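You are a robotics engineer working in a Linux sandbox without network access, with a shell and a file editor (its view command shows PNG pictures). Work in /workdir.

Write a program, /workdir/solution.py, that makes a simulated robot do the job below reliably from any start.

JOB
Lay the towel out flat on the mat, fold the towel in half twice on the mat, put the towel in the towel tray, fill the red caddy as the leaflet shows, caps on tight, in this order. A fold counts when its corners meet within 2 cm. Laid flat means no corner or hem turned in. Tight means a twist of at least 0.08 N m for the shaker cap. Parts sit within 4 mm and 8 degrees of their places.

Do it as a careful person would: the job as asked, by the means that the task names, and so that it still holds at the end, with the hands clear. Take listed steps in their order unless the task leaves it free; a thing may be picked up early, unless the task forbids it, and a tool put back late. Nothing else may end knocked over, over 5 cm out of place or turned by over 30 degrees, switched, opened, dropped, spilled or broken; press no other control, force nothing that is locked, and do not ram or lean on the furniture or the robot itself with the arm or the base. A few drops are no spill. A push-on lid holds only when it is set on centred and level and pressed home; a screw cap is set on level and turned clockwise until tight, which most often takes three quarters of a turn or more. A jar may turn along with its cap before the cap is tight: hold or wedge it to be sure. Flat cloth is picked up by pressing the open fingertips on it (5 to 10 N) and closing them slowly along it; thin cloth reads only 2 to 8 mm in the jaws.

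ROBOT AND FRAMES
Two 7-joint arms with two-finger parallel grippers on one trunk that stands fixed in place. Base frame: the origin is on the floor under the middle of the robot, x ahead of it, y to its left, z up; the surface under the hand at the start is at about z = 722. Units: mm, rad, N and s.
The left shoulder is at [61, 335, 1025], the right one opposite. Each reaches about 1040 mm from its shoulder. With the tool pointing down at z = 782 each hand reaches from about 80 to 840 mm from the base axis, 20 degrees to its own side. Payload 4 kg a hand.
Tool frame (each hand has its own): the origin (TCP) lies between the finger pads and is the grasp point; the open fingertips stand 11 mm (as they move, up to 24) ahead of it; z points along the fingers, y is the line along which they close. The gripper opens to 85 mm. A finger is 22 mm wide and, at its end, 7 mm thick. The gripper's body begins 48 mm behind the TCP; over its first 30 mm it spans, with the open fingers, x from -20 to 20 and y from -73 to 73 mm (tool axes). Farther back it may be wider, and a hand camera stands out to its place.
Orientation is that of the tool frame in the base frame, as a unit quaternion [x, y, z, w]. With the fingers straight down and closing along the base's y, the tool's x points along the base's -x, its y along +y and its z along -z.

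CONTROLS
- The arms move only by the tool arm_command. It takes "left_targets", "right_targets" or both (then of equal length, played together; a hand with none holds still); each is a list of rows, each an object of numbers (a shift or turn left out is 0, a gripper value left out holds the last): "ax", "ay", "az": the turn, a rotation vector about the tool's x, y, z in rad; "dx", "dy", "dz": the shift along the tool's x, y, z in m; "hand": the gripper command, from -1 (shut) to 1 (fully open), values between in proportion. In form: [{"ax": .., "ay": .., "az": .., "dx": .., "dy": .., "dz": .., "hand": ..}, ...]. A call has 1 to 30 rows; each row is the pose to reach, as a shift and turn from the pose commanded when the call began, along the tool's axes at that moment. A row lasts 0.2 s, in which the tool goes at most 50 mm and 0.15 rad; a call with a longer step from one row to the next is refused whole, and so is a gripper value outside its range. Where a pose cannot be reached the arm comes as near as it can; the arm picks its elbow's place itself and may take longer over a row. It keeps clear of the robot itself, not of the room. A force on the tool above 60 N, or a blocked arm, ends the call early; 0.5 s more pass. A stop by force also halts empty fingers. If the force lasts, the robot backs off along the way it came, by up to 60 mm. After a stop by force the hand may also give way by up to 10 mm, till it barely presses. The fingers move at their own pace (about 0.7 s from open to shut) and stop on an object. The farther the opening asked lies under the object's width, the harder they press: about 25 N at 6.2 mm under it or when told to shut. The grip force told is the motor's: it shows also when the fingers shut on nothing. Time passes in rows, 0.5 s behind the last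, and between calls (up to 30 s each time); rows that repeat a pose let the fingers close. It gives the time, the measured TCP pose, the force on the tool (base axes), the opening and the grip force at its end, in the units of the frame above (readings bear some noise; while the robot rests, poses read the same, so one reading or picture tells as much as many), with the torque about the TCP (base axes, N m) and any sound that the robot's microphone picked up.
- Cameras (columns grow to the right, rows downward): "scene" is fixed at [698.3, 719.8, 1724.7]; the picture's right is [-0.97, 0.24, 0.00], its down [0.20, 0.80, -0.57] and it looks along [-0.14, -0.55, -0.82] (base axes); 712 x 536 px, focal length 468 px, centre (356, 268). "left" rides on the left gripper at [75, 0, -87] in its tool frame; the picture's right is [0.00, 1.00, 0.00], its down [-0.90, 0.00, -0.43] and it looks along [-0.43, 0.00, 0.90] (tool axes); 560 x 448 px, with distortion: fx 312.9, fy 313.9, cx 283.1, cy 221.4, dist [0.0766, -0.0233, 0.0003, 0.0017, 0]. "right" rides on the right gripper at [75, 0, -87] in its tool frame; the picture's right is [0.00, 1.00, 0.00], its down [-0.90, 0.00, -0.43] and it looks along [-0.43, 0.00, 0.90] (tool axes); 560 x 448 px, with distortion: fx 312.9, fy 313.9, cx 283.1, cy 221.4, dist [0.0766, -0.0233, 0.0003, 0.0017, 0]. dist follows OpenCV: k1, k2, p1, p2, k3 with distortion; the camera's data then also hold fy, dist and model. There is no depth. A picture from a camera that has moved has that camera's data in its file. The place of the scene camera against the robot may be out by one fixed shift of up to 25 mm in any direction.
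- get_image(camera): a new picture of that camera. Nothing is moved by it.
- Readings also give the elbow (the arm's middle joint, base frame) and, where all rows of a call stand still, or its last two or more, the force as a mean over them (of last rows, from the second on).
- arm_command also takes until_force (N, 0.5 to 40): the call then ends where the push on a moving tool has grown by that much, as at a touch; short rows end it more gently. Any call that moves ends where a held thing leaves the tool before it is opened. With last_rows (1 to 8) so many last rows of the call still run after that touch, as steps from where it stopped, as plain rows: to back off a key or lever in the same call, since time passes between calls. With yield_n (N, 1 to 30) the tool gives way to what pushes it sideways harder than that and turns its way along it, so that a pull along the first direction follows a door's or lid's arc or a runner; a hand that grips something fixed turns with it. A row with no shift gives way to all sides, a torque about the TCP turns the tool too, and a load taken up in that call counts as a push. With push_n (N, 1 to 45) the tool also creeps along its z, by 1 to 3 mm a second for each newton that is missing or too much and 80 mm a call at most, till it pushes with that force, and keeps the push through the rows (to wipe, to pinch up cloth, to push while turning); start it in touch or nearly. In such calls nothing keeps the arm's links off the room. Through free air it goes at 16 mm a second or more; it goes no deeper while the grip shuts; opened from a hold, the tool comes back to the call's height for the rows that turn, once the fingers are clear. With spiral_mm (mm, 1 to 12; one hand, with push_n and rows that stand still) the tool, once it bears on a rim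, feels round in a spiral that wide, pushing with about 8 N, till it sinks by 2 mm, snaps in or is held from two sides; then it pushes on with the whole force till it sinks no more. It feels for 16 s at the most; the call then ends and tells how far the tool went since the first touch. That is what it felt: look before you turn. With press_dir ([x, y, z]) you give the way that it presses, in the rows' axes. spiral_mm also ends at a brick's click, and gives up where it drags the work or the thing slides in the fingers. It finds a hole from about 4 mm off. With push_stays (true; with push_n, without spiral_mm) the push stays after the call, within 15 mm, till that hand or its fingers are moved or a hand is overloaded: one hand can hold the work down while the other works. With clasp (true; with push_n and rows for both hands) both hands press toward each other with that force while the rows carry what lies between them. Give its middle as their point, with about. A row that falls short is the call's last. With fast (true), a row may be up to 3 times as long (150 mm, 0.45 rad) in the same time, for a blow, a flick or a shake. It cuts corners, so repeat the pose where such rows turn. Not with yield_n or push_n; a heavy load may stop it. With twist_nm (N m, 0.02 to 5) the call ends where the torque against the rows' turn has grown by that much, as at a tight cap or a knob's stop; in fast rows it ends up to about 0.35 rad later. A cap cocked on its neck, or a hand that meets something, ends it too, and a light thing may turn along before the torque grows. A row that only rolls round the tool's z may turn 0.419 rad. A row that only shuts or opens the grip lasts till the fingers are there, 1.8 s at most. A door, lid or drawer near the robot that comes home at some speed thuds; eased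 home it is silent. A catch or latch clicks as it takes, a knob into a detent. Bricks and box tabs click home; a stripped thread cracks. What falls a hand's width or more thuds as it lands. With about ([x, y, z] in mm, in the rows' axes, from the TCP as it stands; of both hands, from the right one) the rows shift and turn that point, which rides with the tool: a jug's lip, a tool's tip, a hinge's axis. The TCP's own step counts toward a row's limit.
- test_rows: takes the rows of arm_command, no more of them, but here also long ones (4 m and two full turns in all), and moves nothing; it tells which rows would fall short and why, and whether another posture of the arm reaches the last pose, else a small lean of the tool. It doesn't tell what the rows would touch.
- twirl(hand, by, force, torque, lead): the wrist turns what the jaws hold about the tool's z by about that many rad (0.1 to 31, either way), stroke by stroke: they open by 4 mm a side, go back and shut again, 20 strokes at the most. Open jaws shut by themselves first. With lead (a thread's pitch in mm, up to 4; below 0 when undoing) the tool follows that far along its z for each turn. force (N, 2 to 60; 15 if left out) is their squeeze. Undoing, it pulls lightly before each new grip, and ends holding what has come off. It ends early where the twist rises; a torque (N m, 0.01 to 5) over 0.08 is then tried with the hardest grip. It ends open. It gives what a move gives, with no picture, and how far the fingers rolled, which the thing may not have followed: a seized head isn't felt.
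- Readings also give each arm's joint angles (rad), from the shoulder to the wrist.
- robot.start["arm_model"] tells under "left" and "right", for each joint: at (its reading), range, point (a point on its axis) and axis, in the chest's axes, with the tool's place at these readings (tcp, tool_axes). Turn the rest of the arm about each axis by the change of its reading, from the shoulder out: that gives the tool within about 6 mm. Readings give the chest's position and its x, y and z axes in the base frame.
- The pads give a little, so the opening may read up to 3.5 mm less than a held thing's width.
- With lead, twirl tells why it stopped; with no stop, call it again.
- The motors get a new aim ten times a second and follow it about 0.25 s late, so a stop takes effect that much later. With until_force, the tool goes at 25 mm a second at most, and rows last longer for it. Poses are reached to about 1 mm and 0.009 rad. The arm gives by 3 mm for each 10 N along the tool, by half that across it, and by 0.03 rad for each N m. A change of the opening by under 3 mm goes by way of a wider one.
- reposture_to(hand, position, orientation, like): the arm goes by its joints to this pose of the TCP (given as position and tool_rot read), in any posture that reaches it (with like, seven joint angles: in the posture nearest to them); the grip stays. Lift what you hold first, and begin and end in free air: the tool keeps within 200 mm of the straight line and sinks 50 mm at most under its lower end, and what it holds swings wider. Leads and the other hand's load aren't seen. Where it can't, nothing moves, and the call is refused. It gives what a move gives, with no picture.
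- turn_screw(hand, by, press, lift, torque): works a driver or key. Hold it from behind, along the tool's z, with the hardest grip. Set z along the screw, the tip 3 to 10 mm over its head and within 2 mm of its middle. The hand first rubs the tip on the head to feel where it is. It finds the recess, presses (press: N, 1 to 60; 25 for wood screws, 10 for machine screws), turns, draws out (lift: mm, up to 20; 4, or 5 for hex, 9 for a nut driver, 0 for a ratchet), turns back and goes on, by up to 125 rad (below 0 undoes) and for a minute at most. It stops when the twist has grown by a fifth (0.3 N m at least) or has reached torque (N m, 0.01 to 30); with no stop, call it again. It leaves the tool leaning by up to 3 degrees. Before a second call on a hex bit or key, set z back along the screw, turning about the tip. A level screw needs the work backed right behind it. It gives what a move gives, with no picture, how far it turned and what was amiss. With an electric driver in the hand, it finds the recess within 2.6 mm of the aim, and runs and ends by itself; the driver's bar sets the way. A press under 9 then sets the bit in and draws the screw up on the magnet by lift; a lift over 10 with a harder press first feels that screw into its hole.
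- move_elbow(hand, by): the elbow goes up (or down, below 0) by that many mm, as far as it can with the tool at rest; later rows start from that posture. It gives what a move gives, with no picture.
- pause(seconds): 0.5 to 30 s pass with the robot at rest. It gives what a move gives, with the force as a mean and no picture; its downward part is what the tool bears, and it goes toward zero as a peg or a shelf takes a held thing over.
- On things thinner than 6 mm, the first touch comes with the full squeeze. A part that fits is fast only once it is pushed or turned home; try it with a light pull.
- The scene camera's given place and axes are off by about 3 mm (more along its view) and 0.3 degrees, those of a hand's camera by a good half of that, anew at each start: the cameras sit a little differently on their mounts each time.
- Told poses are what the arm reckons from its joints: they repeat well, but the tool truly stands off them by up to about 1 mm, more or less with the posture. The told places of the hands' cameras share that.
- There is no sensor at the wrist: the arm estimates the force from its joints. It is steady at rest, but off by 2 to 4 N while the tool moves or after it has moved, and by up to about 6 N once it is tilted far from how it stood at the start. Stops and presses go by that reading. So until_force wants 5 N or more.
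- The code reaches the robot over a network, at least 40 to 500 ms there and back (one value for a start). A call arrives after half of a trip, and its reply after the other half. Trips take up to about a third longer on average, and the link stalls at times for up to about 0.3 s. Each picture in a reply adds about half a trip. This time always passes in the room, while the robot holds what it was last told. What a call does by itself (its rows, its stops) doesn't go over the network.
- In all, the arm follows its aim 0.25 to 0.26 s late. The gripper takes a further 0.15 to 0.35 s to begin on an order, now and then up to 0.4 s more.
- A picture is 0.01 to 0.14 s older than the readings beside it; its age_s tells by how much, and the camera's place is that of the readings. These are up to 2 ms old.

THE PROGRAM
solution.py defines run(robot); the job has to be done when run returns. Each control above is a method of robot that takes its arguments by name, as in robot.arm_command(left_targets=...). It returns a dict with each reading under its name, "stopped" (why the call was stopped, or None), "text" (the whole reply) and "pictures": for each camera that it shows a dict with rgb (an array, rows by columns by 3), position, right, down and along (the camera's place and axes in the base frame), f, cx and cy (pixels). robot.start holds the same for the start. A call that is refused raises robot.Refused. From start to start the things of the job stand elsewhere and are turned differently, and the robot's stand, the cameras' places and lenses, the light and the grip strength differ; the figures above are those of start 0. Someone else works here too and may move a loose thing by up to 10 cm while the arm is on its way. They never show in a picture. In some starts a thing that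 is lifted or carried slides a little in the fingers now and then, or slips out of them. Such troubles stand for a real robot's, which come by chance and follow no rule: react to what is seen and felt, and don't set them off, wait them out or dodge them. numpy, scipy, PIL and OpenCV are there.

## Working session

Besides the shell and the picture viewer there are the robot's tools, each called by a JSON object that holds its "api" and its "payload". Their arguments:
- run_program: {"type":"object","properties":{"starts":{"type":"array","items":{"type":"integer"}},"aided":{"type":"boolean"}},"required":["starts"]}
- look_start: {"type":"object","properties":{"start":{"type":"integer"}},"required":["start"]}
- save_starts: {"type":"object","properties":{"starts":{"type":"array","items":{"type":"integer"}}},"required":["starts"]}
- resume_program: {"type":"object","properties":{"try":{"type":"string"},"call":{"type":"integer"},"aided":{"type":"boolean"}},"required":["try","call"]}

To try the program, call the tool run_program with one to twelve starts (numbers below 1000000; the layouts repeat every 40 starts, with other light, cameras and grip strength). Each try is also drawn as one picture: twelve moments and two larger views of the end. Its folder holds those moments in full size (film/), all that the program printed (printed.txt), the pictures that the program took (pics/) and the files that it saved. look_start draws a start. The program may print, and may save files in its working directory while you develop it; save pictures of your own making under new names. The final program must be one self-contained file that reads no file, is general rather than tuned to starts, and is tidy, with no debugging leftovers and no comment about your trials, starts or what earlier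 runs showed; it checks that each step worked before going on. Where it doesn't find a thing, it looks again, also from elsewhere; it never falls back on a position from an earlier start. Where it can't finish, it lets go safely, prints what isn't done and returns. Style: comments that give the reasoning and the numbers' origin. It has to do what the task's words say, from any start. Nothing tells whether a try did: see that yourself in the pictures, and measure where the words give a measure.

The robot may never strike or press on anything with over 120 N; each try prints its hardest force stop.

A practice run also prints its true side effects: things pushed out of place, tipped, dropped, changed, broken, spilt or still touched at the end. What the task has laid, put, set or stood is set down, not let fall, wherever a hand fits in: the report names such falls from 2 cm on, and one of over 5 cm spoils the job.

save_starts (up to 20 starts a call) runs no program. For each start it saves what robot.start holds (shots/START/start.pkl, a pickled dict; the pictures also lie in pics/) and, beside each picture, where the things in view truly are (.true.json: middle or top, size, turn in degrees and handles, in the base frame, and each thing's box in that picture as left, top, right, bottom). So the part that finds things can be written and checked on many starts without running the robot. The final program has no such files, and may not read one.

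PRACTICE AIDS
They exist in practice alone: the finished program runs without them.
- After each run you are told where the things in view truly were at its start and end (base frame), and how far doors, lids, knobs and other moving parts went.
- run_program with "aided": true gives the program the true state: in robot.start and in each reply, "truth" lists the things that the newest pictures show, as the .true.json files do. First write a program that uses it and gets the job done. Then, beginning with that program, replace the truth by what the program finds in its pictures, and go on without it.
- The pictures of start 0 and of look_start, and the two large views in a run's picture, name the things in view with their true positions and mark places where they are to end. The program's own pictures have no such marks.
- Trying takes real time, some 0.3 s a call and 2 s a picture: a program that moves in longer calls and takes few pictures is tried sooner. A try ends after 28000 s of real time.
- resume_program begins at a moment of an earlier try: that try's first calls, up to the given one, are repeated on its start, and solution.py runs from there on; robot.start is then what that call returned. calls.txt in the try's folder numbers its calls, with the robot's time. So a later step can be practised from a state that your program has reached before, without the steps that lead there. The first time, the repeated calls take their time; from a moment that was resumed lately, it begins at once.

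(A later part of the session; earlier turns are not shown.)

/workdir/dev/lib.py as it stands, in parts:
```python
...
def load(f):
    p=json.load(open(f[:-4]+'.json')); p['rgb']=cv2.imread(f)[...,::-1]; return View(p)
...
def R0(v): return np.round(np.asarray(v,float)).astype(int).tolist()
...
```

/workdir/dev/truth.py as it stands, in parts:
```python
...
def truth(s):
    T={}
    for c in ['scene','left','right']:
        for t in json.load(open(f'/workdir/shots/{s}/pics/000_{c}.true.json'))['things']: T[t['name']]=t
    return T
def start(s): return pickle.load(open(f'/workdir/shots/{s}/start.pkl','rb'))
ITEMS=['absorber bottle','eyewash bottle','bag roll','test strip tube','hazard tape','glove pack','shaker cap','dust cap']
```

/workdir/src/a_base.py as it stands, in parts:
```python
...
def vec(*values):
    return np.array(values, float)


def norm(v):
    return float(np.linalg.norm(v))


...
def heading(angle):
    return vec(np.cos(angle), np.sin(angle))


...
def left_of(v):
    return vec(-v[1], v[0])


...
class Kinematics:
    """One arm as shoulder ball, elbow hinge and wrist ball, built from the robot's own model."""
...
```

```bash
cd /workdir && cat src/d_towel.py
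```

```text
class Outline:
    """The towel's border on the mat as one picture shows it, with a point every 2 mm."""

    def __init__(self, view, near=None, z=MAT_Z + 2.0):
        lines = [view.on_plane(c, z)[:, :2] for c in contours_of(yellowness(view.rgb), 300.0)]
        lines = [line for line in lines if abs(area_of(line)) > 6000.0
                 and (near is None or np.linalg.norm(line - near, axis=1).min() < 300.0)]
        if not lines:
            raise Failed("the towel isn't in view")
        self.points = resampled(lines[0], 2.0)
        self.cut = view.hidden(view.project(np.c_[self.points, np.full(len(self.points), z)]))
        self.area = area_of(self.points)
        self.middle = self.points.mean(0)

    def tips(self):
        return [i for i in tips_of(self.points, 12, 2.25) if not self.cut[i]]

    def stretch(self, index, first, last):
        """The points from `first` to `last` mm along the border from point `index`; below 0 goes backward."""
        steps = np.arange(first, last, 2.0 * np.sign(last)) / 2.0
        return self.points[(index + steps.astype(int)) % len(self.points)]

    def quad(self):
        """The corners, anticlockwise, at which the lines along the four sides cross."""
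        marks, count = self.corners(), len(self.points)
        lines = []
        for a, b in zip(marks, np.roll(marks, -1)):
            steps = np.arange(a + 6, a + max((b - a) % count - 6, 12)) % count
            lines.append(fit_line(self.points[steps]))
        return np.array([crossing(lines[k - 1], lines[k]) for k in range(4)])

    def corners(self):
        """Indices of the points farthest out toward the corners of the smallest enclosing rectangle,
        anticlockwise."""
        along = heading(np.radians(cv2.minAreaRect(self.points.astype(np.float32))[2]))
        ways = [heading(angle_of(along) + np.pi / 4 + k * np.pi / 2) for k in range(4)]
        return [int(np.argmax(self.points @ way)) for way in ways]


def inward(hand, lean):
    """Fingers swung toward the other arm and a little ahead, the camera outside and below."""
    way = -SIDE[hand] * 1.3
    return tool(way + np.pi, heading(way) * lean)


class Towel:
    """Spreads, folds and carries the towel with both hands."""

    def __init__(self, arms, mat):
        self.arms, self.mat = arms, mat
        # Parts may stand on the mat's left, so the towel's lane runs along the mat's right edge.
        self.lane = mat[1] - MAT_SIZE[1] / 2 + TOWEL[1] / 2 + 20.0
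        self.near = mat[0] - MAT_SIZE[0] / 2 + 25.0
        self.hub = vec(590.0, self.lane)

    def park(self, hand):
        return vec(430.0, self.lane + SIDE[hand] * 330.0, 1080.0), tool(0.0)

    def survey(self, centre, distance=560.0):
        """The whole outline from above, by the right hand's camera."""
        arms = self.arms
        for _ in range(3):
            arms.travel({"right": arms.look_pose("right", at(centre, MAT_Z), distance, 0.0, 175.0),
                         "left": self.park("left")}, {h: FULL_OPEN for h in HANDS})
            outline = Outline(arms.look("right"), centre)
            if not outline.cut.any():
                break
            centre, distance = outline.middle, min(distance + 60.0, 660.0)
        return outline

    def pinch_tool(self, hand, xy, axis, side, splay=0.0):
        """An orientation that closes along the level `axis` with the camera toward `side`. It leans
        about that axis as far as the reach demands, so both fingertips still meet the mat."""
        kin, ahead = self.arms.kin[hand], left_of(axis)
        yaw = angle_of(ahead * np.sign(ahead @ side + 1e-9))
        ahead = ahead * np.sign(ahead @ (xy - kin.shoulder[:2]) + 1e-9)
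        for lean in np.arange(0.0, 0.9, 0.05):
            rot = tool(yaw, ahead * lean - heading(yaw) * splay)
            if all(kin.reaches(at(xy, MAT_Z + 24.0) - rot[:, 2] * back, rot) for back in (0.0, 70.0)):
                return rot
        raise Failed("the towel lies out of the %s hand's reach" % hand)

    def pinch(self, grasps, opening=PINCH_OPENING):
        """Presses open fingertips on the cloth and shuts them slowly. grasps: per hand the middle
        between the fingertips, the orientation, and how the hand shifts per mm that a finger closes.
        Returns the hands that have cloth."""
        arms = self.arms
        # A leaning fingertip, 22 mm wide, touches with its lower edge.
        tips = {h: (at(xy, MAT_Z + 2.0 + 11.0 * norm(rot[:2, 2])), rot) for h, (xy, rot, _) in grasps.items()}
        arms.move_both({h: (p - r[:, 2] * 85.0, r) for h, (p, r) in tips.items()}, {h: opening for h in grasps})
        arms.move_both({h: (p - r[:, 2] * FINGERTIP, r) for h, (p, r) in tips.items()}, step=30.0)
        widths = np.r_[opening, opening, np.linspace(opening, 0.0, 6), 0.0, 0.0]
        arms.play({h: [(arms.aim[h][0] + at(shift, 0.0) * (opening - w) / 2, rot) for w in widths]
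                   for h, (_, rot, shift) in grasps.items()}, {h: widths for h in grasps}, push_n=7.0)
        return [h for h in grasps if self.holds(h)]

    def holds(self, hand):
        return self.arms.width(hand) > 0.7      # a single layer reads 1.5 mm, empty jaws 0

    def unpinch(self, shifts, opening=PINCH_OPENING):
        """The pinch backward: pressing on, the fingers spread the gathered cloth again."""
        arms = self.arms
        widths = np.r_[0.0, 0.0, 0.0, np.linspace(0.0, opening + 4.0, 6), opening + 4.0, opening + 4.0]
        arms.play({h: [(arms.aim[h][0] + at(shift, 0.0) * w / 2, arms.aim[h][1]) for w in widths]
                   for h, shift in shifts.items()}, {h: widths for h in shifts}, push_n=5.0)

    def rise(self, hands, by):
        """Up, and back toward the shoulder where an outstretched arm has no room to go straight up."""
        arms, goals = self.arms, {}
        for hand in hands:
            pos, rot = arms.aim[hand]
            back = at(unit((arms.kin[hand].shoulder - pos)[:2]), 0.0)
            ends = [pos + UP * by + back * d for d in (0.0, 15.0, 30.0, 60.0, 90.0)]
            goals[hand] = (next((p for p in ends if arms.kin[hand].reaches(p, rot)), ends[-1]), rot)
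        arms.move_both(goals)

    def leaning(self, hand, pos, yaw, least=0.0):
        """The pose at `pos` with the least lean ahead that the arm reaches."""
        for lean in np.arange(least, 1.4, 0.05):
            if self.arms.kin[hand].reaches(pos, tool(yaw, (lean, 0.0))):
                break
        return pos, tool(yaw, (lean, 0.0))

    def sweep(self, stations, step=35.0):
        """Both hands through stations (each a pose per hand) without a halt, in step."""
        arms, paths = self.arms, {h: [] for h in stations[0]}
        for station in stations:
            starts = {h: path[-1] if path else arms.aim[h] for h, path in paths.items()}
            rows = max(len(arms.line(h, *station[h], step, starts[h])) for h in paths)
            for h in paths:
                paths[h] += arms.line(h, *station[h], step, starts[h], rows)
        return arms.play(paths)

    # From a heap to a towel held by two opposite corners.

    def lift_heap(self, outline):
        """The left hand takes the heap near its rim, since a towel hung by its rim has one clearly
        lowest corner."""
        arms, kin = self.arms, self.arms.kin["left"]
        inner = np.array([p + left_of(unit(q - p)) * 22.0 for p, q in
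                          zip(outline.points, np.roll(outline.points, -4, 0))])
        polygon = outline.points.astype(np.float32)
        inner = inner[[cv2.pointPolygonTest(polygon, tuple(map(float, p)), True) > 19.0 for p in inner]]
        xy = min(inner, key=lambda p: norm(p - kin.shoulder[:2]) + 0.7 * abs(p[1] - outline.middle[1]))
        out = unit(xy - kin.shoulder[:2])
        rot = self.pinch_tool("left", xy, left_of(out), out)
        arms.travel({"left": (at(xy, MAT_Z + 40.0) - rot[:, 2] * 130.0, rot)}, {"left": 60.0})
        if not self.pinch({"left": (xy, rot, vec(0.0, 0.0))}, 60.0):
            return False
        middle = (xy + outline.middle) / 2
        self.sweep([{"left": self.leaning("left", at(p, z), angle_of(out))} for p, z in
                    ((xy, 850.0), (middle, 1000.0), ((middle + self.hub) / 2, 1200.0))])
        arms.travel({"left": (at(self.hub, HANG_Z), inward("left", 1.2))})
        return self.holds("left")

    def lowest_point(self, views):
        """The towel's point that is lowest as seen from the line between the cameras: all pictures
        show that same point, so its place is sharp."""
        origin = views[0].origin
        level = at(unit(self.hub - origin[:2]), 0.0)
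        elevation = lambda p: (p[:, 2] - origin[2]) / ((p - origin) @ level)
        points = carve(views, grid(at(self.hub - 150.0, HANG_Z - 540.0), at(self.hub + 150.0, HANG_Z - 100.0), 4.0))
        if len(points) < 200:
            return None
        # Specks that hang free of the towel aren't part of it.
        cells = np.round((points - points.min(0)) / 4.0).astype(int)
        solid = np.zeros(cells.max(0) + 1, bool)
        solid[tuple(cells.T)] = True
        labels = ndimage.label(ndimage.binary_dilation(solid), np.ones((3, 3, 3)))[0][tuple(cells.T)]
        points = points[labels == np.argmax(np.bincount(labels))]
        rough = points[np.argmin(elevation(points))]
        points = carve(views, grid(rough - 21.0, rough + 21.0, 1.5))
        points = points[elevation(points) < elevation(points).min() + 0.008]
        return np.median(points, axis=0)

    def lowest_corner(self, taker, guess):
        """Three pictures from side by side, with the camera a little under the corner."""
        arms, rot = self.arms, inward(taker, 1.5)
        camera_z = guess - 12.0
        for _ in range(3):
            views = []
            for side in (0.0, -70.0, 70.0):
                pos = at(self.hub, camera_z + 69.0) - rot[:, 2] * 190.0 + rot[:, 1] * side
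                arms.travel({taker: (pos, rot)}, {taker: FULL_OPEN})
                views.append(arms.look(taker))
            tip = self.lowest_point(views)
            if tip is None:
                return None
            if -30.0 < tip[2] - camera_z < 45.0:
                break
            camera_z = max(tip[2] - (20.0 if tip[2] > camera_z else 40.0), 900.0)
        return tip

    def take_lowest_corner(self, taker, guess):
        arms = self.arms
        for attempt in range(3):
            tip = self.lowest_corner(taker, guess)
            if tip is None:
                return False
            guess = tip[2]
            rot = inward(taker, 1.5)
            goal = tip + UP * (14.0 + 4.0 * attempt) + rot[:, 2] * 3.0
            arms.play({taker: arms.route(taker, [(goal - rot[:, 2] * 100.0, rot), (goal, rot)], 30.0)})
            arms.grip(taker, 0.0)
            if self.holds(taker):
                return True
            arms.move(taker, goal - rot[:, 2] * 100.0, grip=FULL_OPEN)
        return False

    def find_diagonal(self, holder):
        """Hand over hand to the lowest corner, till the hands hold opposite corners. Those are 500 mm
        apart and the long edge is only 400, so the taut length tells. Returns it, or None."""
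        arms, guess = self.arms, HANG_Z - 335.0

        def level(width):
            return {h: (at(self.hub + vec(-40.0, SIDE[h] * width / 2), 1220.0), inward(h, 0.8)) for h in HANDS}
        for _ in range(6):
            taker = OTHER[holder]
            if not self.take_lowest_corner(taker, guess) or not self.holds(holder):
                return None
            apart = norm(arms.pos("left") - arms.pos("right"))
            # Level first, so that an end which is let go doesn't fall over the other hand.
            arms.move_both(level(max(apart - 15.0, 160.0)))
            if apart > 365.0:
                width = self.tauten(level, 520.0)
                if all(self.holds(h) for h in HANDS) and width > 440.0:
                    return width
            if not self.holds(taker):
                taker, holder = holder, taker
            arms.move_both(level(max(0.6 * apart, 160.0)))
            arms.grip(holder, 60.0)
            arms.travel({holder: (at(self.hub + vec(-60.0, SIDE[holder] * 280.0), 1120.0), inward(holder, 1.2)),
                         taker: (at(self.hub, HANG_Z), inward(taker, 1.2))})
            holder, guess = taker, HANG_Z - 418.0
            if not self.holds(holder):
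                return None
        return None

    def tauten(self, poses, most):
        """Moves the hands apart till the cloth pulls; poses(width) gives their poses. Returns a
        width just short of that."""
        self.arms.move_both(poses(most), step=7.0, until_force=6.0)
        return norm(self.arms.pos("left") - self.arms.pos("right")) - 7.0

    def change_to_edge(self, width):
        """Held by its diagonal, the towel hangs as two triangles. Their tips are drawn out on the
        mat, and the right hand changes to the one that shares a short edge with the left hand's corner."""
        arms = self.arms
        y, x = self.lane - 45.0, max(self.mat[0] - 150.0, 410.0)

        def held(x, z, width):
            return {h: (vec(x, y + SIDE[h] * width / 2, z), inward(h, 0.6)) for h in HANDS}
        self.sweep([held(x + 200.0, 1000.0, width)], 45.0)
        self.sweep([held(x + 165.0, 945.0, width), held(x, 850.0, width)], 30.0)
        if not all(self.holds(h) for h in HANDS):
            return False
        arms.move("right", vec(x - 30.0, self.lane - 135.0, 765.0), inward("right", 0.3))
        arms.grip("right", 50.0)
        self.rise(["right"], 130.0)
        # In a 295 x 395 mm towel that corner lies 177 mm along the diagonal and 236 mm off it.
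        expected = vec(x + 160.0, y + width / 2 - 160.0)
        arms.travel({"right": arms.look_pose("right", at(expected, MAT_Z), 300.0, 0.5)}, {"right": FULL_OPEN})
        outline = Outline(arms.look("right"), expected)
        tips = [i for i in outline.tips() if norm(outline.points[i] - expected) < 110.0]
        if not tips:
            return False
        index = max(tips, key=lambda i: outline.points[i] @ vec(0.85, 0.5))
        along = fit_line(outline.stretch(index, 10.0, 70.0))[1]
        grasp = self.corner_grasp("right", outline.points[index], along, left_of(along), -left_of(along))
        if not self.pinch({"right": grasp}):
            return False
        arms.move("right", (arms.aim["right"][0] + arms.aim["left"][0]) / 2 + vec(40.0, -70.0, 60.0))
        return True

    def corner_grasp(self, hand, tip, along, inside, side):
        """A pinch beside a corner that closes along the edge. The inner finger stays put while the
        outer one gathers the corner, so the edge between the hands isn't strained."""
        xy = tip + along * (PINCH_OPENING / 2 + 9.0) + inside * 13.0
        return xy, self.pinch_tool(hand, xy, along, side), along

    # Laying it flat.

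    def draw_flat(self, way, yaws, width):
        """Hangs the towel by the held short edge and draws it over the mat, away from the robot
        (way 1) or toward it (-1): the held edge leads, and the drag straightens the rest."""
        arms = self.arms

        def held(x, z, width, least=0.0):
            return {h: self.leaning(h, vec(x, self.lane + SIDE[h] * width / 2, z), yaws[h], least) for h in HANDS}
        hang = MAT_Z + FINGERTIP + TOWEL[0]
        end = self.near + (TOWEL[0] - 13.0 if way > 0 else 13.0)
        if way > 0:
            end = max(end, 730.0)       # the start of the drag must keep clear of the trunk
        middle = float(np.clip(end - way * 400.0, 380.0, 620.0))
        self.sweep([held(middle, 1000.0, width - 12.0, 0.3), held(middle, hang + 35.0, width - 12.0, 0.3)], 45.0)
        width = self.tauten(lambda w: held(middle, hang + 35.0, w, 0.3), 310.0)
        if not all(self.holds(h) for h in HANDS):
            return False
        self.sweep([held(end - way * 470.0, hang + 5.0, width, 0.3)], 30.0)
        self.sweep([held(end - way * 400.0, 1040.0, width, 0.3), held(end - way * 90.0, 790.0, width, 0.15),
                    held(end - way * 12.0, 756.0, width), held(end, MAT_Z + FINGERTIP + 3.0, width)], 30.0)
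        flat = [h for h in HANDS if yaws[h] == 0.0]
        self.unpinch({h: vec(0.0, SIDE[h]) for h in flat})
        if len(flat) < 2:
            arms.grip("left", 50.0)
        self.rise(HANDS, 110.0)
        return True

    def take_edge(self, ends):
        """Pinches both corners of a short edge, given as (right end, left end, inward normal)."""
        right, left, inside = ends
        along = unit(left - right)
        ahead = vec(1.0, 0.0)
        grasps = {"right": self.corner_grasp("right", right, along, inside, ahead),
                  "left": self.corner_grasp("left", left, -along, inside, ahead)}
        self.arms.travel({h: (at(xy, 900.0), rot) for h, (xy, rot, _) in grasps.items()},
                         {h: PINCH_OPENING for h in HANDS})
        if len(self.pinch(grasps)) < 2:
            return False
        self.rise(HANDS, 120.0)
        return True

    # Folding.

    def edge_middle(self, view, a, b):
        """The middle of the edge from a to b (anticlockwise), measured anew, and the edge's length."""
        outline = Outline(view, (a + b) / 2)
        points = outline.points[~outline.cut]
        along = unit(b - a)
        s, t = (points - a) @ along, (points - a) @ left_of(along)
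        edge = points[(np.abs(t) < 20.0) & (s > 20.0) & (s < norm(b - a) - 20.0)]
        origin, way = fit_line(edge)
        along = way * np.sign(way @ along)
        s, t = (points - origin) @ along, (points - origin) @ left_of(along)
        band = (t > 6.0) & (t < 45.0)
        ends = [np.median(s[band & (np.abs(s - (p - origin) @ along) < 25.0)]) for p in (a, b)]
        middle = np.mean(ends)
        return origin + along * middle + left_of(along) * np.median(t[(np.abs(s - middle) < 35.0) & (np.abs(t) < 20.0)]), ends[1] - ends[0]

    def lift_middle(self, edges, opening=PINCH_OPENING):
        """Each hand pinches the middle of its edge (two corners, anticlockwise), which raises the fold
        line as a ridge. Lifted, the two halves hang side by side and their corners meet by themselves."""
        arms = self.arms
        outward = {h: -left_of(unit(b - a)) for h, (a, b) in edges.items()}
        arms.travel({h: arms.look_pose(h, at((a + b) / 2, MAT_Z), max(0.75 * norm(b - a), 250.0), angle_of(outward[h]), 130.0)
                     for h, (a, b) in edges.items()}, {h: FULL_OPEN for h in HANDS})
        middles = {h: self.edge_middle(arms.look(h), *edges[h])[0] for h in HANDS}
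        line = unit(middles["left"] - middles["right"])
        grasps = {}
        for h in HANDS:
            xy = middles[h] - SIDE[h] * line * 14.0
            grasps[h] = (xy, self.pinch_tool(h, xy, left_of(line), SIDE[h] * line,
                                             0.25 if norm(middles["left"] - middles["right"]) < 230.0 else 0.0), vec(0.0, 0.0))
        return len(self.pinch(grasps, opening)) == 2

    def lay_down(self, hands, end, way, hang, lean, floor=MAT_Z, drag=45.0):
        """Lifts what the hands hold till it hangs `hang` mm long, and lays it down traveling along `way`
        so that the held edge comes to lie at `end`."""
        arms = self.arms
        start = {h: arms.aim[h] for h in hands}
        centre = np.mean([(p + r[:, 2] * FINGERTIP)[:2] for p, r in start.values()], axis=0)
        offsets = {h: (p + r[:, 2] * FINGERTIP)[:2] - centre for h, (p, r) in start.items()}
        spin = self.spin

        def station(xy, z, share, tilt):
            poses = {}
            for h, (_, rot) in start.items():
                yaw, own = yaw_and_lean(rot)
                about = turn(UP * spin * share)[:2, :2]
                tip = at(xy + about @ (offsets[h] + unit(offsets[h]) * 1.5), z)
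                outward = unit((tip - arms.kin[h].shoulder)[:2])
                splay = -unit(about @ offsets[h]) * (0.25 if norm(offsets[h]) < 100.0 else 0.0)
                for more in sorted(np.arange(-0.7, 1.0, 0.05), key=abs):
                    rot = tool(yaw + spin * share, splay - way * tilt + outward * more)
                    if arms.kin[h].reaches(tip - rot[:, 2] * FINGERTIP, rot):
                        break
                poses[h] = (tip - rot[:, 2] * FINGERTIP, rot)
            return poses
        top = max(floor, MAT_Z) + hang + 10.0
        self.sweep([station(centre, top + 10.0, 0.0, 0.0)], 30.0)
        self.hook('hanging')
        first = end - way * (hang + drag)
        self.sweep([station((centre + first) / 2, top + 30.0, 0.5, 0.0), station(first, top + 15.0, 1.0, 0.0)], 35.0)
        self.sweep([station(first + way * 10.0, top - 10.0, 1.0, 0.0), station(first + way * 50.0, top - 55.0, 1.0, 0.0),
                    station(end - way * 70.0, floor + 45.0, 1.0, 0.7 * lean), station(end - way * 15.0, floor + 16.0, 1.0, lean)], 25.0)
        self.hook('laid')
```

```bash
cd /workdir && cat dev/dbg.py dev/e10.py dev/lib.py dev/sum.sh dev/surv.py dev/mk.sh dev/last.sh dev/show.py
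```

```text
import time as _time
_play=Arms.play
_T0=_time.time()
_LOG=open('log.txt','w')
TRUTH={}
def log(*a):
    print(*a,file=_LOG,flush=True)
def R0(v): return np.round(np.asarray(v,float)).astype(int).tolist()
def R1(v): return np.round(np.asarray(v,float),1).tolist()
_N=[0]
def _dplay(self,paths,grips=None,**o):
    ok=_play(self,paths,grips,**o)
    s=' '.join('%s %s>%s w%.1f F%s'%(h[0],R0(p[-1][0]),R0(self.last[h+'_position']),self.width(h),R0(self.last[h+'_contact_force'])) for h,p in paths.items())
    ex=[l for l in self.last['text'].split('\n') if ':' not in l[:30] or 'sound' in l or 'heard' in l or 'stopped' in l]
    ex=[l.replace('approached as far as the arm can','')[:200] for l in ex if 'joints allow' not in l]
    log('  [%.0f|%.0f] n%d'%(self.last['time'],_time.time()-_T0,max(len(p) for p in paths.values())),s.replace(', ',','),o or '',ex or '')
    return ok
Arms.play=_dplay
def _dpic(self,camera):
    r=self.robot.get_image(camera=camera)
    for t in r.get('truth') or []: TRUTH[t['name']]=t
    t=truth_of(r,'towel'); _N[0]+=1
    log('  pic',_N[0],camera,*(['T',str(R0(t['own_corners'])).replace(', ',','),t['lies_open'],t['top_z']] if t and _TOWEL[0] else []))
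    return r['pictures'][camera]
_TOWEL=[True]
Arms.picture=_dpic
_rep=Arms.reposture
def _drep(self,hand,pos,rot):
    q=self.last[hand+'_joint angles']; ok=_rep(self,hand,pos,rot); log('  reposture',hand,R0(pos),q,'>',self.last[hand+'_joint angles'],ok); return ok
Arms.reposture=_drep
def truth_of(rep,name):
    for t in rep.get('truth') or []:
        if t['name']==name: return t
def _short(r):
    if isinstance(r,np.ndarray): return R1(r) if r.size<13 else 'array%s'%(r.shape,)
    if isinstance(r,float): return round(r,2)
    if isinstance(r,(list,tuple)): return [_short(x) for x in r][:8]
    if isinstance(r,dict): return {k:_short(v) for k,v in r.items()}
    if isinstance(r,(bool,int,str,np.bool_,type(None))): return r
    return getattr(r,'name',type(r).__name__)
def trace(cls,*names):
    for n in names:
        def mk(f,n):
            def g(self,*a,**k):
                log('>',n,*[_short(x) for x in a if not callable(x)])
                r=f(self,*a,**k); log('<',n,_short(r)); return r
            return g
        setattr(cls,n,mk(getattr(cls,n),n))
trace(Towel,'lift_heap','lowest_corner','find_diagonal','tauten','change_to_edge','draw_flat','take_edge','edge_middle','lift_middle')
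def hook(self,what):
    log('@',what)
    for h in (HANDS if what=='laid' else ['right']): self.arms.picture(h)
Towel.hook=hook
def own(): return np.array(TRUTH['towel']['own_corners'])
def pairs(name):
    C=own(); d=[round(norm(C[i,:2]-C[j,:2])) for i in range(4) for j in range(i)]
    log('R',name,sorted(d),'open',TRUTH['towel']['lies_open'],'top',TRUTH['towel']['top_z'],R0(C-C[0]*[1,1,0]))
def flatness(o):
    Q=o.quad(); gaps=[np.linalg.norm(o.points-q,axis=1).min() for q in Q]; sides=np.linalg.norm(Q-np.roll(Q,1,0),axis=1)
    log('R flat',R0(gaps),R0(sides),round(o.area/120000,3),TRUTH['towel']['lies_open'],TRUTH['towel']['top_z'])
    return max(gaps)<10 and sorted(sides)[0]>283 and sorted(sides)[2]>385
def side_of(Q,way):
    k=max(range(4),key=lambda k:-left_of(unit(Q[(k+1)%4]-Q[k]))@way); return Q[k],Q[(k+1)%4]
def edge_of(o,way):
    C=o.points[o.corners()]
    i=np.argsort(-way*C[:,0])[:2]; r,l=C[i][np.argsort(C[i,1])]
    return r,l,left_of(unit(l-r))*way
def release(T,hands,w=30):
    A=T.arms; A.grip(hands,w); A.move_both({h:(A.aim[h][0]-A.aim[h][1][:,2]*35+UP*35,A.aim[h][1]) for h in hands}); T.rise(hands,70)
def spin_to(T,angle): T.spin=wrap(angle-angle_of(T.arms.aim['left'][0]-T.arms.aim['right'][0]))
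def flatten(robot):
    A=Arms(robot); views=[]
    for x in (420,720):
        A.travel({'left':A.look_pose('left',vec(x,330,MAT_Z),540,0.0),'right':A.look_pose('right',vec(x,-170,MAT_Z),540,0.0)})
        views+=[A.look(h) for h in HANDS]
    mat=find_mat(views)
    T=Towel(A,mat)
    o=Outline(views[2],z=735.0)
    A.travel({'left':A.look_pose('left',at(o.middle,735),420),'right':T.park('right')})
    o=Outline(A.look('left'),z=735.0)
    if not T.lift_heap(o): return
    w=T.find_diagonal('left')
    if not w or not T.change_to_edge(w): return
    if not T.draw_flat(1,{'left':1.4,'right':0.0},190): return
    way=-1
    for k in range(3):
        o=T.survey(vec(max(T.near+197,545),T.lane))
        if flatness(o) or k==2: return T,o
        if not T.take_edge(edge_of(o,way)): return
        if not T.draw_flat(way,{'left':0.0,'right':0.0},norm(A.pos('left')-A.pos('right'))): return
        way=-way
X,Y=vec(1,0),vec(0,1)
def run(robot):
    r=flatten(robot)
    if not r: return
    T,o=r; A=T.arms; Q=o.quad()
    variant=int(robot.start['pictures']['scene']['position'][0])%2; log('R variant',variant)
    if variant==0:
        if not T.lift_middle({'left':side_of(Q,Y),'right':side_of(Q,-Y)}): return
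        spin_to(T,np.pi/2); T.lay_down(HANDS,vec(520,T.lane),-X,200,0.6); release(T,HANDS)
        Q=T.survey(vec(620,T.lane),450).quad(); pairs('fold1')
        if not T.lift_middle({'left':side_of(Q,-X),'right':side_of(Q,X)},60): return
        spin_to(T,np.pi/2); T.lay_down(HANDS,vec(520,T.lane),-X,150,0.6); release(T,HANDS)
        Q=T.survey(vec(600,T.lane),400).quad(); pairs('fold2')
        a,b=side_of(Q,Y); out=Y; T.spin=np.pi/2; side=-Y
    else:
        if not T.lift_middle({'left':side_of(Q,-X),'right':side_of(Q,X)}): return
        spin_to(T,np.pi); T.lay_down(HANDS,vec(T.near+210,T.lane+60),Y,150,0.0); release(T,HANDS)
        Q=T.survey(vec(T.near+210,T.lane)).quad(); pairs('fold1')
        if not T.lift_middle({'left':side_of(Q,Y),'right':side_of(Q,-Y)},60): return
        spin_to(T,np.pi/2); T.lay_down(HANDS,vec(520,T.lane),-X,200,0.6); release(T,HANDS)
        Q=T.survey(vec(620,T.lane),400).quad(); pairs('fold2')
        a,b=side_of(Q,-X); side=X
    u=unit(b-a); xy=(a+b)/2+left_of(u)*16
    rot=T.pinch_tool('right',xy,u,side); T.spin=wrap(-yaw_and_lean(rot)[0])
    A.travel({'right':(at(xy,900),rot)})
    if not T.pinch({'right':(xy,rot,vec(0,0))},75): return
    tray=T.mat+vec(-90,-395)
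    T.lay_down(['right'],tray-X*100,-X,205,0.0,floor=726,drag=20)
    A.move('right',A.aim['right'][0]-UP*6); T.unpinch({'right':vec(0,0)},75); T.rise(['right'],100)
    T.survey(tray,400); pairs('tray')
import sys,glob,json,os,re;sys.path.insert(0,'/workdir/dev')
exec(''.join(open(f).read() for f in sorted(glob.glob('/workdir/src/[a-y]_*.py'))))
from truth import truth,start,ITEMS
from mont import mont
def pics(run): return [f for f in sorted(glob.glob(f'/workdir/runs/{run}/pics/*.png')) if not os.path.basename(f).startswith('000')]
def load(f):
    p=json.load(open(f[:-4]+'.json')); p['rgb']=cv2.imread(f)[...,::-1]; return View(p)
def bgr(v): return np.ascontiguousarray(v.rgb[...,::-1].astype(np.uint8))
def dot(im,p,c=(0,0,255),r=4): cv2.circle(im,(int(round(p[0])),int(round(p[1]))),r,c,1)
def R0(v): return np.round(np.asarray(v,float)).astype(int).tolist()
def R1(v): return np.round(np.asarray(v,float),1).tolist()
def logpics(run):
    """[(file, truth corners or None, previous log line)]"""
    L=open(f'/workdir/runs/{run}/log.txt').read().split('\n'); fs=pics(run); out=[]
    for i,l in enumerate(L):
        if l.startswith('  pic'):
            m=re.search(r'T (\[\[.*\]\])',l); out.append([None,np.array(eval(m.group(1)),float) if m else None,L[i-1]])
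    for o,f in zip(out,fs[-len(out):]): o[0]=f
    return out
cd /workdir; date; n=${2:-$(ls runs | tail -1 | cut -d_ -f1)}; for d in runs/${n}_*; do echo "== ${d#runs/} $(grep -o '^  \[[0-9|]*\]' $d/log.txt | tail -1) $(grep -c reposture $d/log.txt)rp $(grep -c 'out of reach' $d/log.txt)oor"; grep -E "${1:-^R}" $d/log.txt | cut -c1-150 | sed 's/, /,/g'; done
from lib import *
n=sys.argv[1]; key=sys.argv[2]; ims=[];lab=[]
for d in sorted(glob.glob(f'/workdir/runs/{n}_*')):
    run=d.split('/')[-1]; L=open(d+'/log.txt').read().split('\n'); fs=pics(run); tot=sum(l.startswith('  pic') for l in L); fs=fs[-tot:]; k=-1
    for l in L:
        if l.startswith('  pic'): k+=1
        if re.match(key,l):
            v=load(fs[k]); o=Outline(v); c=o.middle; R=float(sys.argv[3]) if len(sys.argv)>3 else 230
            ch=Chart(c-[R,R*0.8],c+[R,R*0.8],R/150); im,_=ch.sample(v,v.rgb,724); ims.append(np.ascontiguousarray(im[::-1,::-1,::-1].astype(np.uint8))); lab.append(run[9:]+' '+l[2:26].replace(', ',','))
mont(ims,int(sys.argv[4]) if len(sys.argv)>4 else 8,'/workdir/dev/a.png',1.0,lab)
cd /workdir; cat src/[a-y]_*.py dev/dbg.py "$@" > solution.py; python3 -m py_compile solution.py && echo built
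cd /workdir; date; d=$(ls runs | tail -1); echo $d; cat runs/$d/log.txt | cut -c1-260 | grep -E "${2:-.}"; python3 dev/show.py a.png 4 ${3:-0.7} $d@$1
import sys,glob,os;sys.path.insert(0,'/workdir/dev')
from mont import *
# usage: show.py out cols scale  rundir:sel ...   sel = python slice on pictures after 000, optional cam prefix
out,cols,sc=sys.argv[1],int(sys.argv[2]),float(sys.argv[3])
ims=[];lab=[]
for a in sys.argv[4:]:
    d,_,sel=a.partition('@')
    fs=[f for f in sorted(glob.glob(f'/workdir/runs/{d}/pics/*.png')) if not os.path.basename(f).startswith('000')]
    if sel:
        if sel[0]=='#': 
            want=sel[1:].split(','); fs=[f for w in want for f in fs if int(os.path.basename(f).split('_')[0])==int(w)]
        elif sel[0] in 'lrs': 
            fs=[f for f in fs if os.path.basename(f).split('_')[1][0]==sel[0]]; sel=sel[1:]
        if sel and sel[0]!='#': fs=eval(f'fs[{sel}]') if ':' in sel else [fs[int(i)] for i in sel.split(',')]
    for f in fs:
        i=cv2.imread(f)
        if i.shape[1]!=560: i=cv2.resize(i,(560,422),interpolation=cv2.INTER_AREA)
        ims.append(i);lab.append(f.split('/')[-3][4:]+' '+os.path.basename(f)[:-4])
mont(ims,cols,'/workdir/dev/'+out,sc,lab)
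```

```bash
cd /workdir && cat dev/truth.py dev/mont.py; python3 - <<'E'
import json
d=json.load(open('shots/0/pics/000_scene.true.json')) if False else None
import glob
fs=glob.glob('shots/0/**/*.true.json',recursive=True); print(fs)
d=json.load(open([f for f in fs if 'scene' in f][0]))
for t in (d if isinstance(d,list) else d['things']): print(json.dumps(t))
E
ls runs/004_start0/pics | head -80 | tr '\n' ' '
```

```text
import json,pickle,numpy as np
def truth(s):
    T={}
    for c in ['scene','left','right']:
        for t in json.load(open(f'/workdir/shots/{s}/pics/000_{c}.true.json'))['things']: T[t['name']]=t
    return T
def start(s): return pickle.load(open(f'/workdir/shots/{s}/start.pkl','rb'))
ITEMS=['absorber bottle','eyewash bottle','bag roll','test strip tube','hazard tape','glove pack','shaker cap','dust cap']
import cv2,numpy as np,sys
def mont(ims,cols,out,scale=1.0,labels=None):
    ims=[cv2.resize(i,None,fx=scale,fy=scale,interpolation=cv2.INTER_AREA if scale<1 else cv2.INTER_CUBIC) if scale!=1 else i.copy() for i in ims]
    h=max(i.shape[0] for i in ims);w=max(i.shape[1] for i in ims)
    rows=(len(ims)+cols-1)//cols
    M=np.zeros((rows*h,cols*w,3),np.uint8)
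    for k,i in enumerate(ims):
        if i.ndim==2: i=cv2.cvtColor(i,cv2.COLOR_GRAY2BGR)
        if labels is not None: cv2.putText(i,str(labels[k]),(3,14),0,0.5,(0,255,255),1)
        M[k//cols*h:k//cols*h+i.shape[0],k%cols*w:k%cols*w+i.shape[1]]=i
    cv2.imwrite(out,M)
['shots/0/pics/000_scene.true.json', 'shots/0/pics/000_right.true.json', 'shots/0/pics/000_left.true.json']
{"name": "towel", "centre": [850.0, 152.0, 740.0], "corners": [[914.0, 237.0, 735.0], [821.0, 263.0, 723.0], [760.0, 34.0, 733.0], [880.0, 15.0, 735.0]], "top_z": 782.0, "own_corners": [[795.0, 213.0, 723.0], [898.0, 227.0, 723.0], [889.0, 139.0, 754.0], [771.0, 48.0, 723.0]], "lies_open": 0.3, "box": [204, 280, 277, 373]}
{"name": "mat", "top": [650.0, 5.0, 722.0], "size": [520.0, 540.0], "yaw": -90.0}
{"name": "tray", "top": [560.0, -390.0, 724.0], "size": [204.0, 274.0], "yaw": -90.0}
{"name": "spill kit caddy", "centre": [448.0, 384.0, 736.0], "size": [180.0, 120.0, 32.0], "yaw": -92.0, "tilt": 0, "foot_top_z": [720.0, 752.0], "box": [395, 338, 469, 428]}
{"name": "absorber bottle", "centre": [869.0, 449.0, 757.0], "size": [44.0, 44.0, 75.0], "yaw": 42.0, "tilt": 0, "foot_top_z": [720.0, 795.0], "box": [231, 443, 258, 473]}
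{"name": "eyewash bottle", "centre": [611.0, 376.0, 757.0], "size": [36.0, 36.0, 75.0], "yaw": 120.0, "tilt": 0, "foot_top_z": [720.0, 795.0], "box": [352, 381, 369, 405]}
{"name": "bag roll", "centre": [719.0, 213.0, 757.0], "size": [30.0, 30.0, 70.0], "yaw": 67.0, "tilt": 0, "foot_top_z": [722.0, 792.0], "box": [289, 324, 305, 348]}
{"name": "test strip tube", "centre": [697.0, 548.0, 750.0], "size": [22.0, 22.0, 60.0], "yaw": -3.0, "tilt": 0, "foot_top_z": [720.0, 780.0], "box": [334, 478, 345, 495]}
{"name": "hazard tape", "centre": [697.0, 366.0, 729.0], "size": [54.0, 51.0, 19.0], "yaw": 6.0, "tilt": 0, "foot_top_z": [720.0, 739.0], "box": [308, 388, 333, 415]}
{"name": "glove pack", "centre": [549.0, 237.0, 752.0], "size": [25.0, 45.0, 60.0], "yaw": -119.0, "tilt": 0, "foot_top_z": [722.0, 782.0], "box": [360, 318, 380, 342]}
{"name": "shaker cap", "centre": [634.0, 449.0, 727.0], "size": [37.0, 37.0, 15.0], "yaw": -110.0, "tilt": 0, "foot_top_z": [720.0, 735.0], "box": [349, 422, 367, 441]}
{"name": "dust cap", "centre": [640.0, 544.0, 730.0], "size": [27.0, 27.0, 20.0], "yaw": 150.0, "tilt": 0, "foot_top_z": [720.0, 740.0], "box": [361, 471, 374, 487]}
000_left.json 000_left.png 000_right.json 000_right.png 000_scene.json 000_scene.png 002_right.json 002_right.png 004_right.json 004_right.png 007_right.json 007_right.png 009_right.json 009_right.png 012_right.json 012_right.png 014_right.json 014_right.png 018_left.json 018_left.png 020_left.json 020_left.png 022_left.json 022_left.png 025_left.json 025_left.png 
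```

```bash
cd /workdir && python3 dev/show.py a.png 2 1.3 '004_start0@#18,20,25' && ls runs | wc -l
```

```text
44
```

View /workdir/dev/a.png

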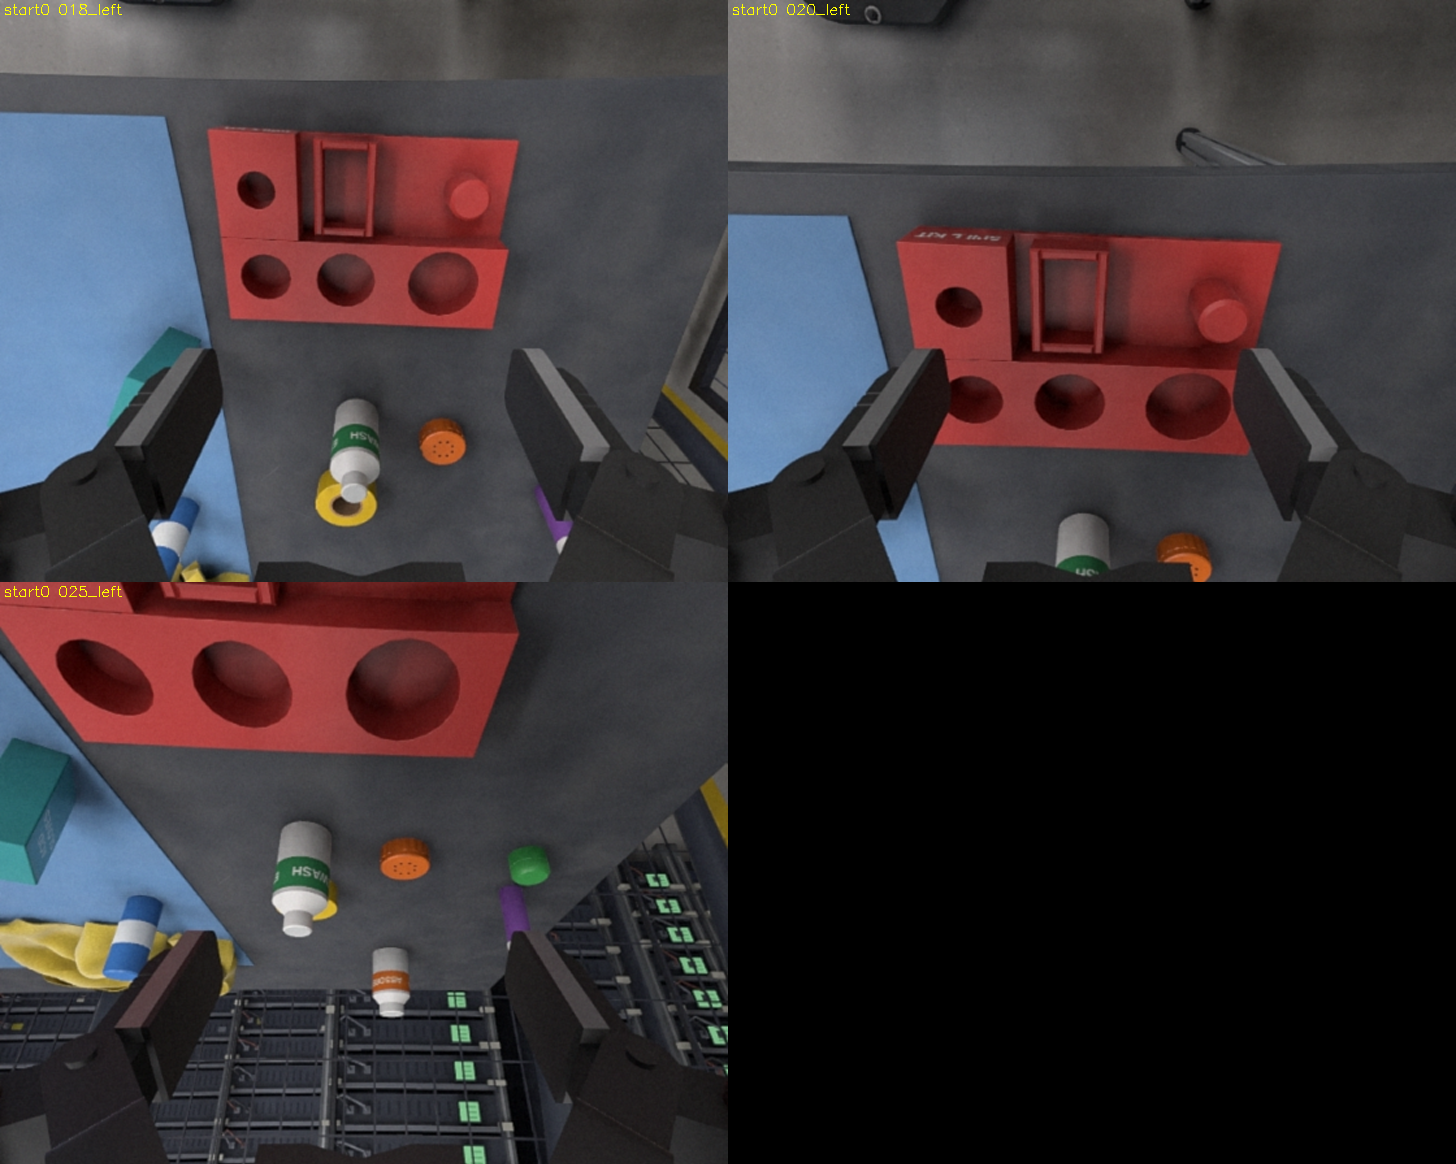

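```bash
cd /workdir && cat > dev/t2.py <<'E'
from lib import *
for s in range(40):
    T=truth(s); c=T['spill kit caddy']; m=T['mat']['top']; st=start(s); sh=Kinematics(st,'left').shoulder
    P={n:vec(*T[n]['centre'][:2]) for n in ITEMS if n in T}
    d=[norm(p-sh[:2]) for p in P.values()]
    gaps=min(norm(P[a]-P[b])-(max(T[a]['size'][:2])+max(T[b]['size'][:2]))/2 for a in P for b in P if a<b)
    u=heading(np.radians(c['yaw'])); cg=min(norm(np.maximum(np.abs([(p-c['centre'][:2])@u,(p-c['centre'][:2])@left_of(u)])-[90,60],0))-max(T[n]['size'][:2])/2 for n,p in P.items())
    print(s,R0(m[:2]),'caddy',R0(c['centre']),c['yaw'],c['tilt'],'d',round(norm(vec(*c['centre'][:2])-sh[:2])),'parts d',round(min(d)),round(max(d)),'gap',round(gaps),round(cg),'y-cy',sorted(round(p[1]-m[1]) for p in P.values())[:3],R0(sh))
E
cd dev && python3 t2.py | sed 's/, /,/g'
```

```text
0 [650,5] caddy [448,384,736] -92.0 0 d 390 parts d 498 816 gap 33 48 y-cy [208,232,361] [61,335,1025]
1 [650,5] caddy [492,299,738] -126.0 1 d 432 parts d 511 801 gap 41 45 y-cy [219,290,306] [62,335,1025]
2 [600,5] caddy [432,390,736] -83.0 0 d 373 parts d 480 798 gap 30 53 y-cy [106,227,249] [63,335,1025]
3 [600,55] caddy [420,406,736] -90.0 0 d 367 parts d 506 840 gap 22 60 y-cy [143,273,282] [60,335,1025]
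4 [550,55] caddy [356,461,736] -101.0 0 d 322 parts d 441 640 gap 36 74 y-cy [139,225,287] [60,335,1025]
5 [500,5] caddy [386,458,736] -82.0 0 d 348 parts d 306 711 gap 47 73 y-cy [115,181,202] [61,335,1025]
6 [600,5] caddy [418,268,738] 81.0 1 d 368 parts d 350 730 gap 28 31 y-cy [193,262,378] [56,334,1025]
7 [600,5] caddy [425,488,736] 70.0 0 d 394 parts d 515 763 gap 33 105 y-cy [277,292,293] [62,335,1025]
8 [600,5] caddy [493,280,738] 107.0 1 d 433 parts d 367 774 gap 40 70 y-cy [111,294,326] [63,334,1025]
9 [600,5] caddy [429,288,738] 70.0 1 d 371 parts d 406 773 gap 32 44 y-cy [147,314,349] [61,335,1025]
10 [600,5] caddy [430,446,736] -89.0 0 d 385 parts d 479 750 gap 44 43 y-cy [227,278,327] [61,335,1025]
11 [650,5] caddy [519,466,736] 103.0 0 d 475 parts d 395 787 gap 30 72 y-cy [134,200,279] [62,335,1025]
12 [650,5] caddy [457,374,736] -100.0 0 d 402 parts d 497 725 gap 21 61 y-cy [103,182,200] [57,334,1025]
13 [500,5] caddy [309,363,736] -87.0 0 d 247 parts d 409 664 gap 55 89 y-cy [177,307,317] [63,334,1025]
14 [600,105] caddy [508,307,738] -141.0 0 d 448 parts d 316 814 gap 61 51 y-cy [166,278,278] [61,335,1025]
15 [550,5] caddy [391,263,738] -118.0 0 d 337 parts d 283 620 gap 32 30 y-cy [115,319,338] [62,335,1025]
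16 [600,5] caddy [412,425,736] 86.0 0 d 361 parts d 338 708 gap 57 41 y-cy [199,272,285] [62,335,1025]
17 [550,5] caddy [353,397,736] -87.0 0 d 298 parts d 399 720 gap 52 37 y-cy [140,222,275] [62,335,1025]
18 [600,5] caddy [395,357,736] -91.0 0 d 340 parts d 456 713 gap 35 44 y-cy [235,293,293] [56,334,1025]
19 [600,5] caddy [390,429,736] -78.0 0 d 341 parts d 495 696 gap 35 101 y-cy [142,270,304] [63,334,1025]
20 [600,5] caddy [417,263,738] -85.0 0 d 361 parts d 434 733 gap 30 81 y-cy [280,287,307] [63,334,1025]
21 [600,5] caddy [419,356,737] -96.0 1 d 359 parts d 483 777 gap 28 55 y-cy [201,326,351] [60,336,1025]
22 [600,5] caddy [474,373,736] 88.0 0 d 418 parts d 486 743 gap 43 70 y-cy [186,192,285] [58,335,1025]
23 [600,5] caddy [399,285,738] 92.0 1 d 342 parts d 409 721 gap 34 56 y-cy [135,230,310] [61,335,1025]
24 [600,5] caddy [414,347,737] 106.0 1 d 351 parts d 395 739 gap 39 36 y-cy [118,282,284] [63,334,1025]
25 [500,5] caddy [383,272,738] 107.0 1 d 328 parts d 243 718 gap 20 44 y-cy [273,294,356] [61,335,1025]
26 [550,55] caddy [381,357,737] -93.0 1 d 322 parts d 339 699 gap 42 61 y-cy [84,284,289] [60,335,1025]
27 [600,55] caddy [387,336,738] 90.0 1 d 324 parts d 488 788 gap 69 67 y-cy [132,200,289] [63,335,1025]
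28 [600,5] caddy [449,493,736] 83.0 0 d 418 parts d 377 793 gap 42 24 y-cy [159,161,315] [62,335,1025]
29 [600,5] caddy [414,403,736] -90.0 0 d 364 parts d 480 818 gap 27 27 y-cy [140,216,356] [56,334,1025]
30 [600,55] caddy [428,457,736] -102.0 0 d 388 parts d 414 760 gap 34 56 y-cy [154,184,285] [60,335,1025]
31 [650,55] caddy [456,463,736] -88.0 0 d 416 parts d 489 746 gap 51 48 y-cy [187,283,297] [60,335,1025]
32 [650,105] caddy [458,593,736] -79.0 0 d 472 parts d 380 716 gap 32 36 y-cy [231,242,280] [63,335,1025]
33 [600,5] caddy [407,414,736] -95.0 0 d 359 parts d 467 670 gap 32 59 y-cy [191,337,340] [57,334,1025]
34 [500,5] caddy [303,378,736] -94.0 0 d 244 parts d 330 643 gap 39 45 y-cy [133,202,267] [63,335,1025]
35 [500,55] caddy [347,424,736] -84.0 0 d 298 parts d 297 621 gap 45 58 y-cy [109,155,322] [63,334,1025]
36 [600,5] caddy [474,345,737] -100.0 1 d 412 parts d 503 769 gap 30 36 y-cy [184,284,315] [62,335,1025]
37 [600,5] caddy [543,226,738] 86.0 0 d 492 parts d 328 762 gap 66 80 y-cy [87,306,316] [63,334,1025]
38 [500,55] caddy [295,437,736] -94.0 0 d 256 parts d 400 633 gap 32 34 y-cy [141,230,278] [60,335,1025]
39 [600,5] caddy [391,465,736] -92.0 0 d 353 parts d 436 733 gap 32 44 y-cy [106,215,246] [62,335,1025]
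```

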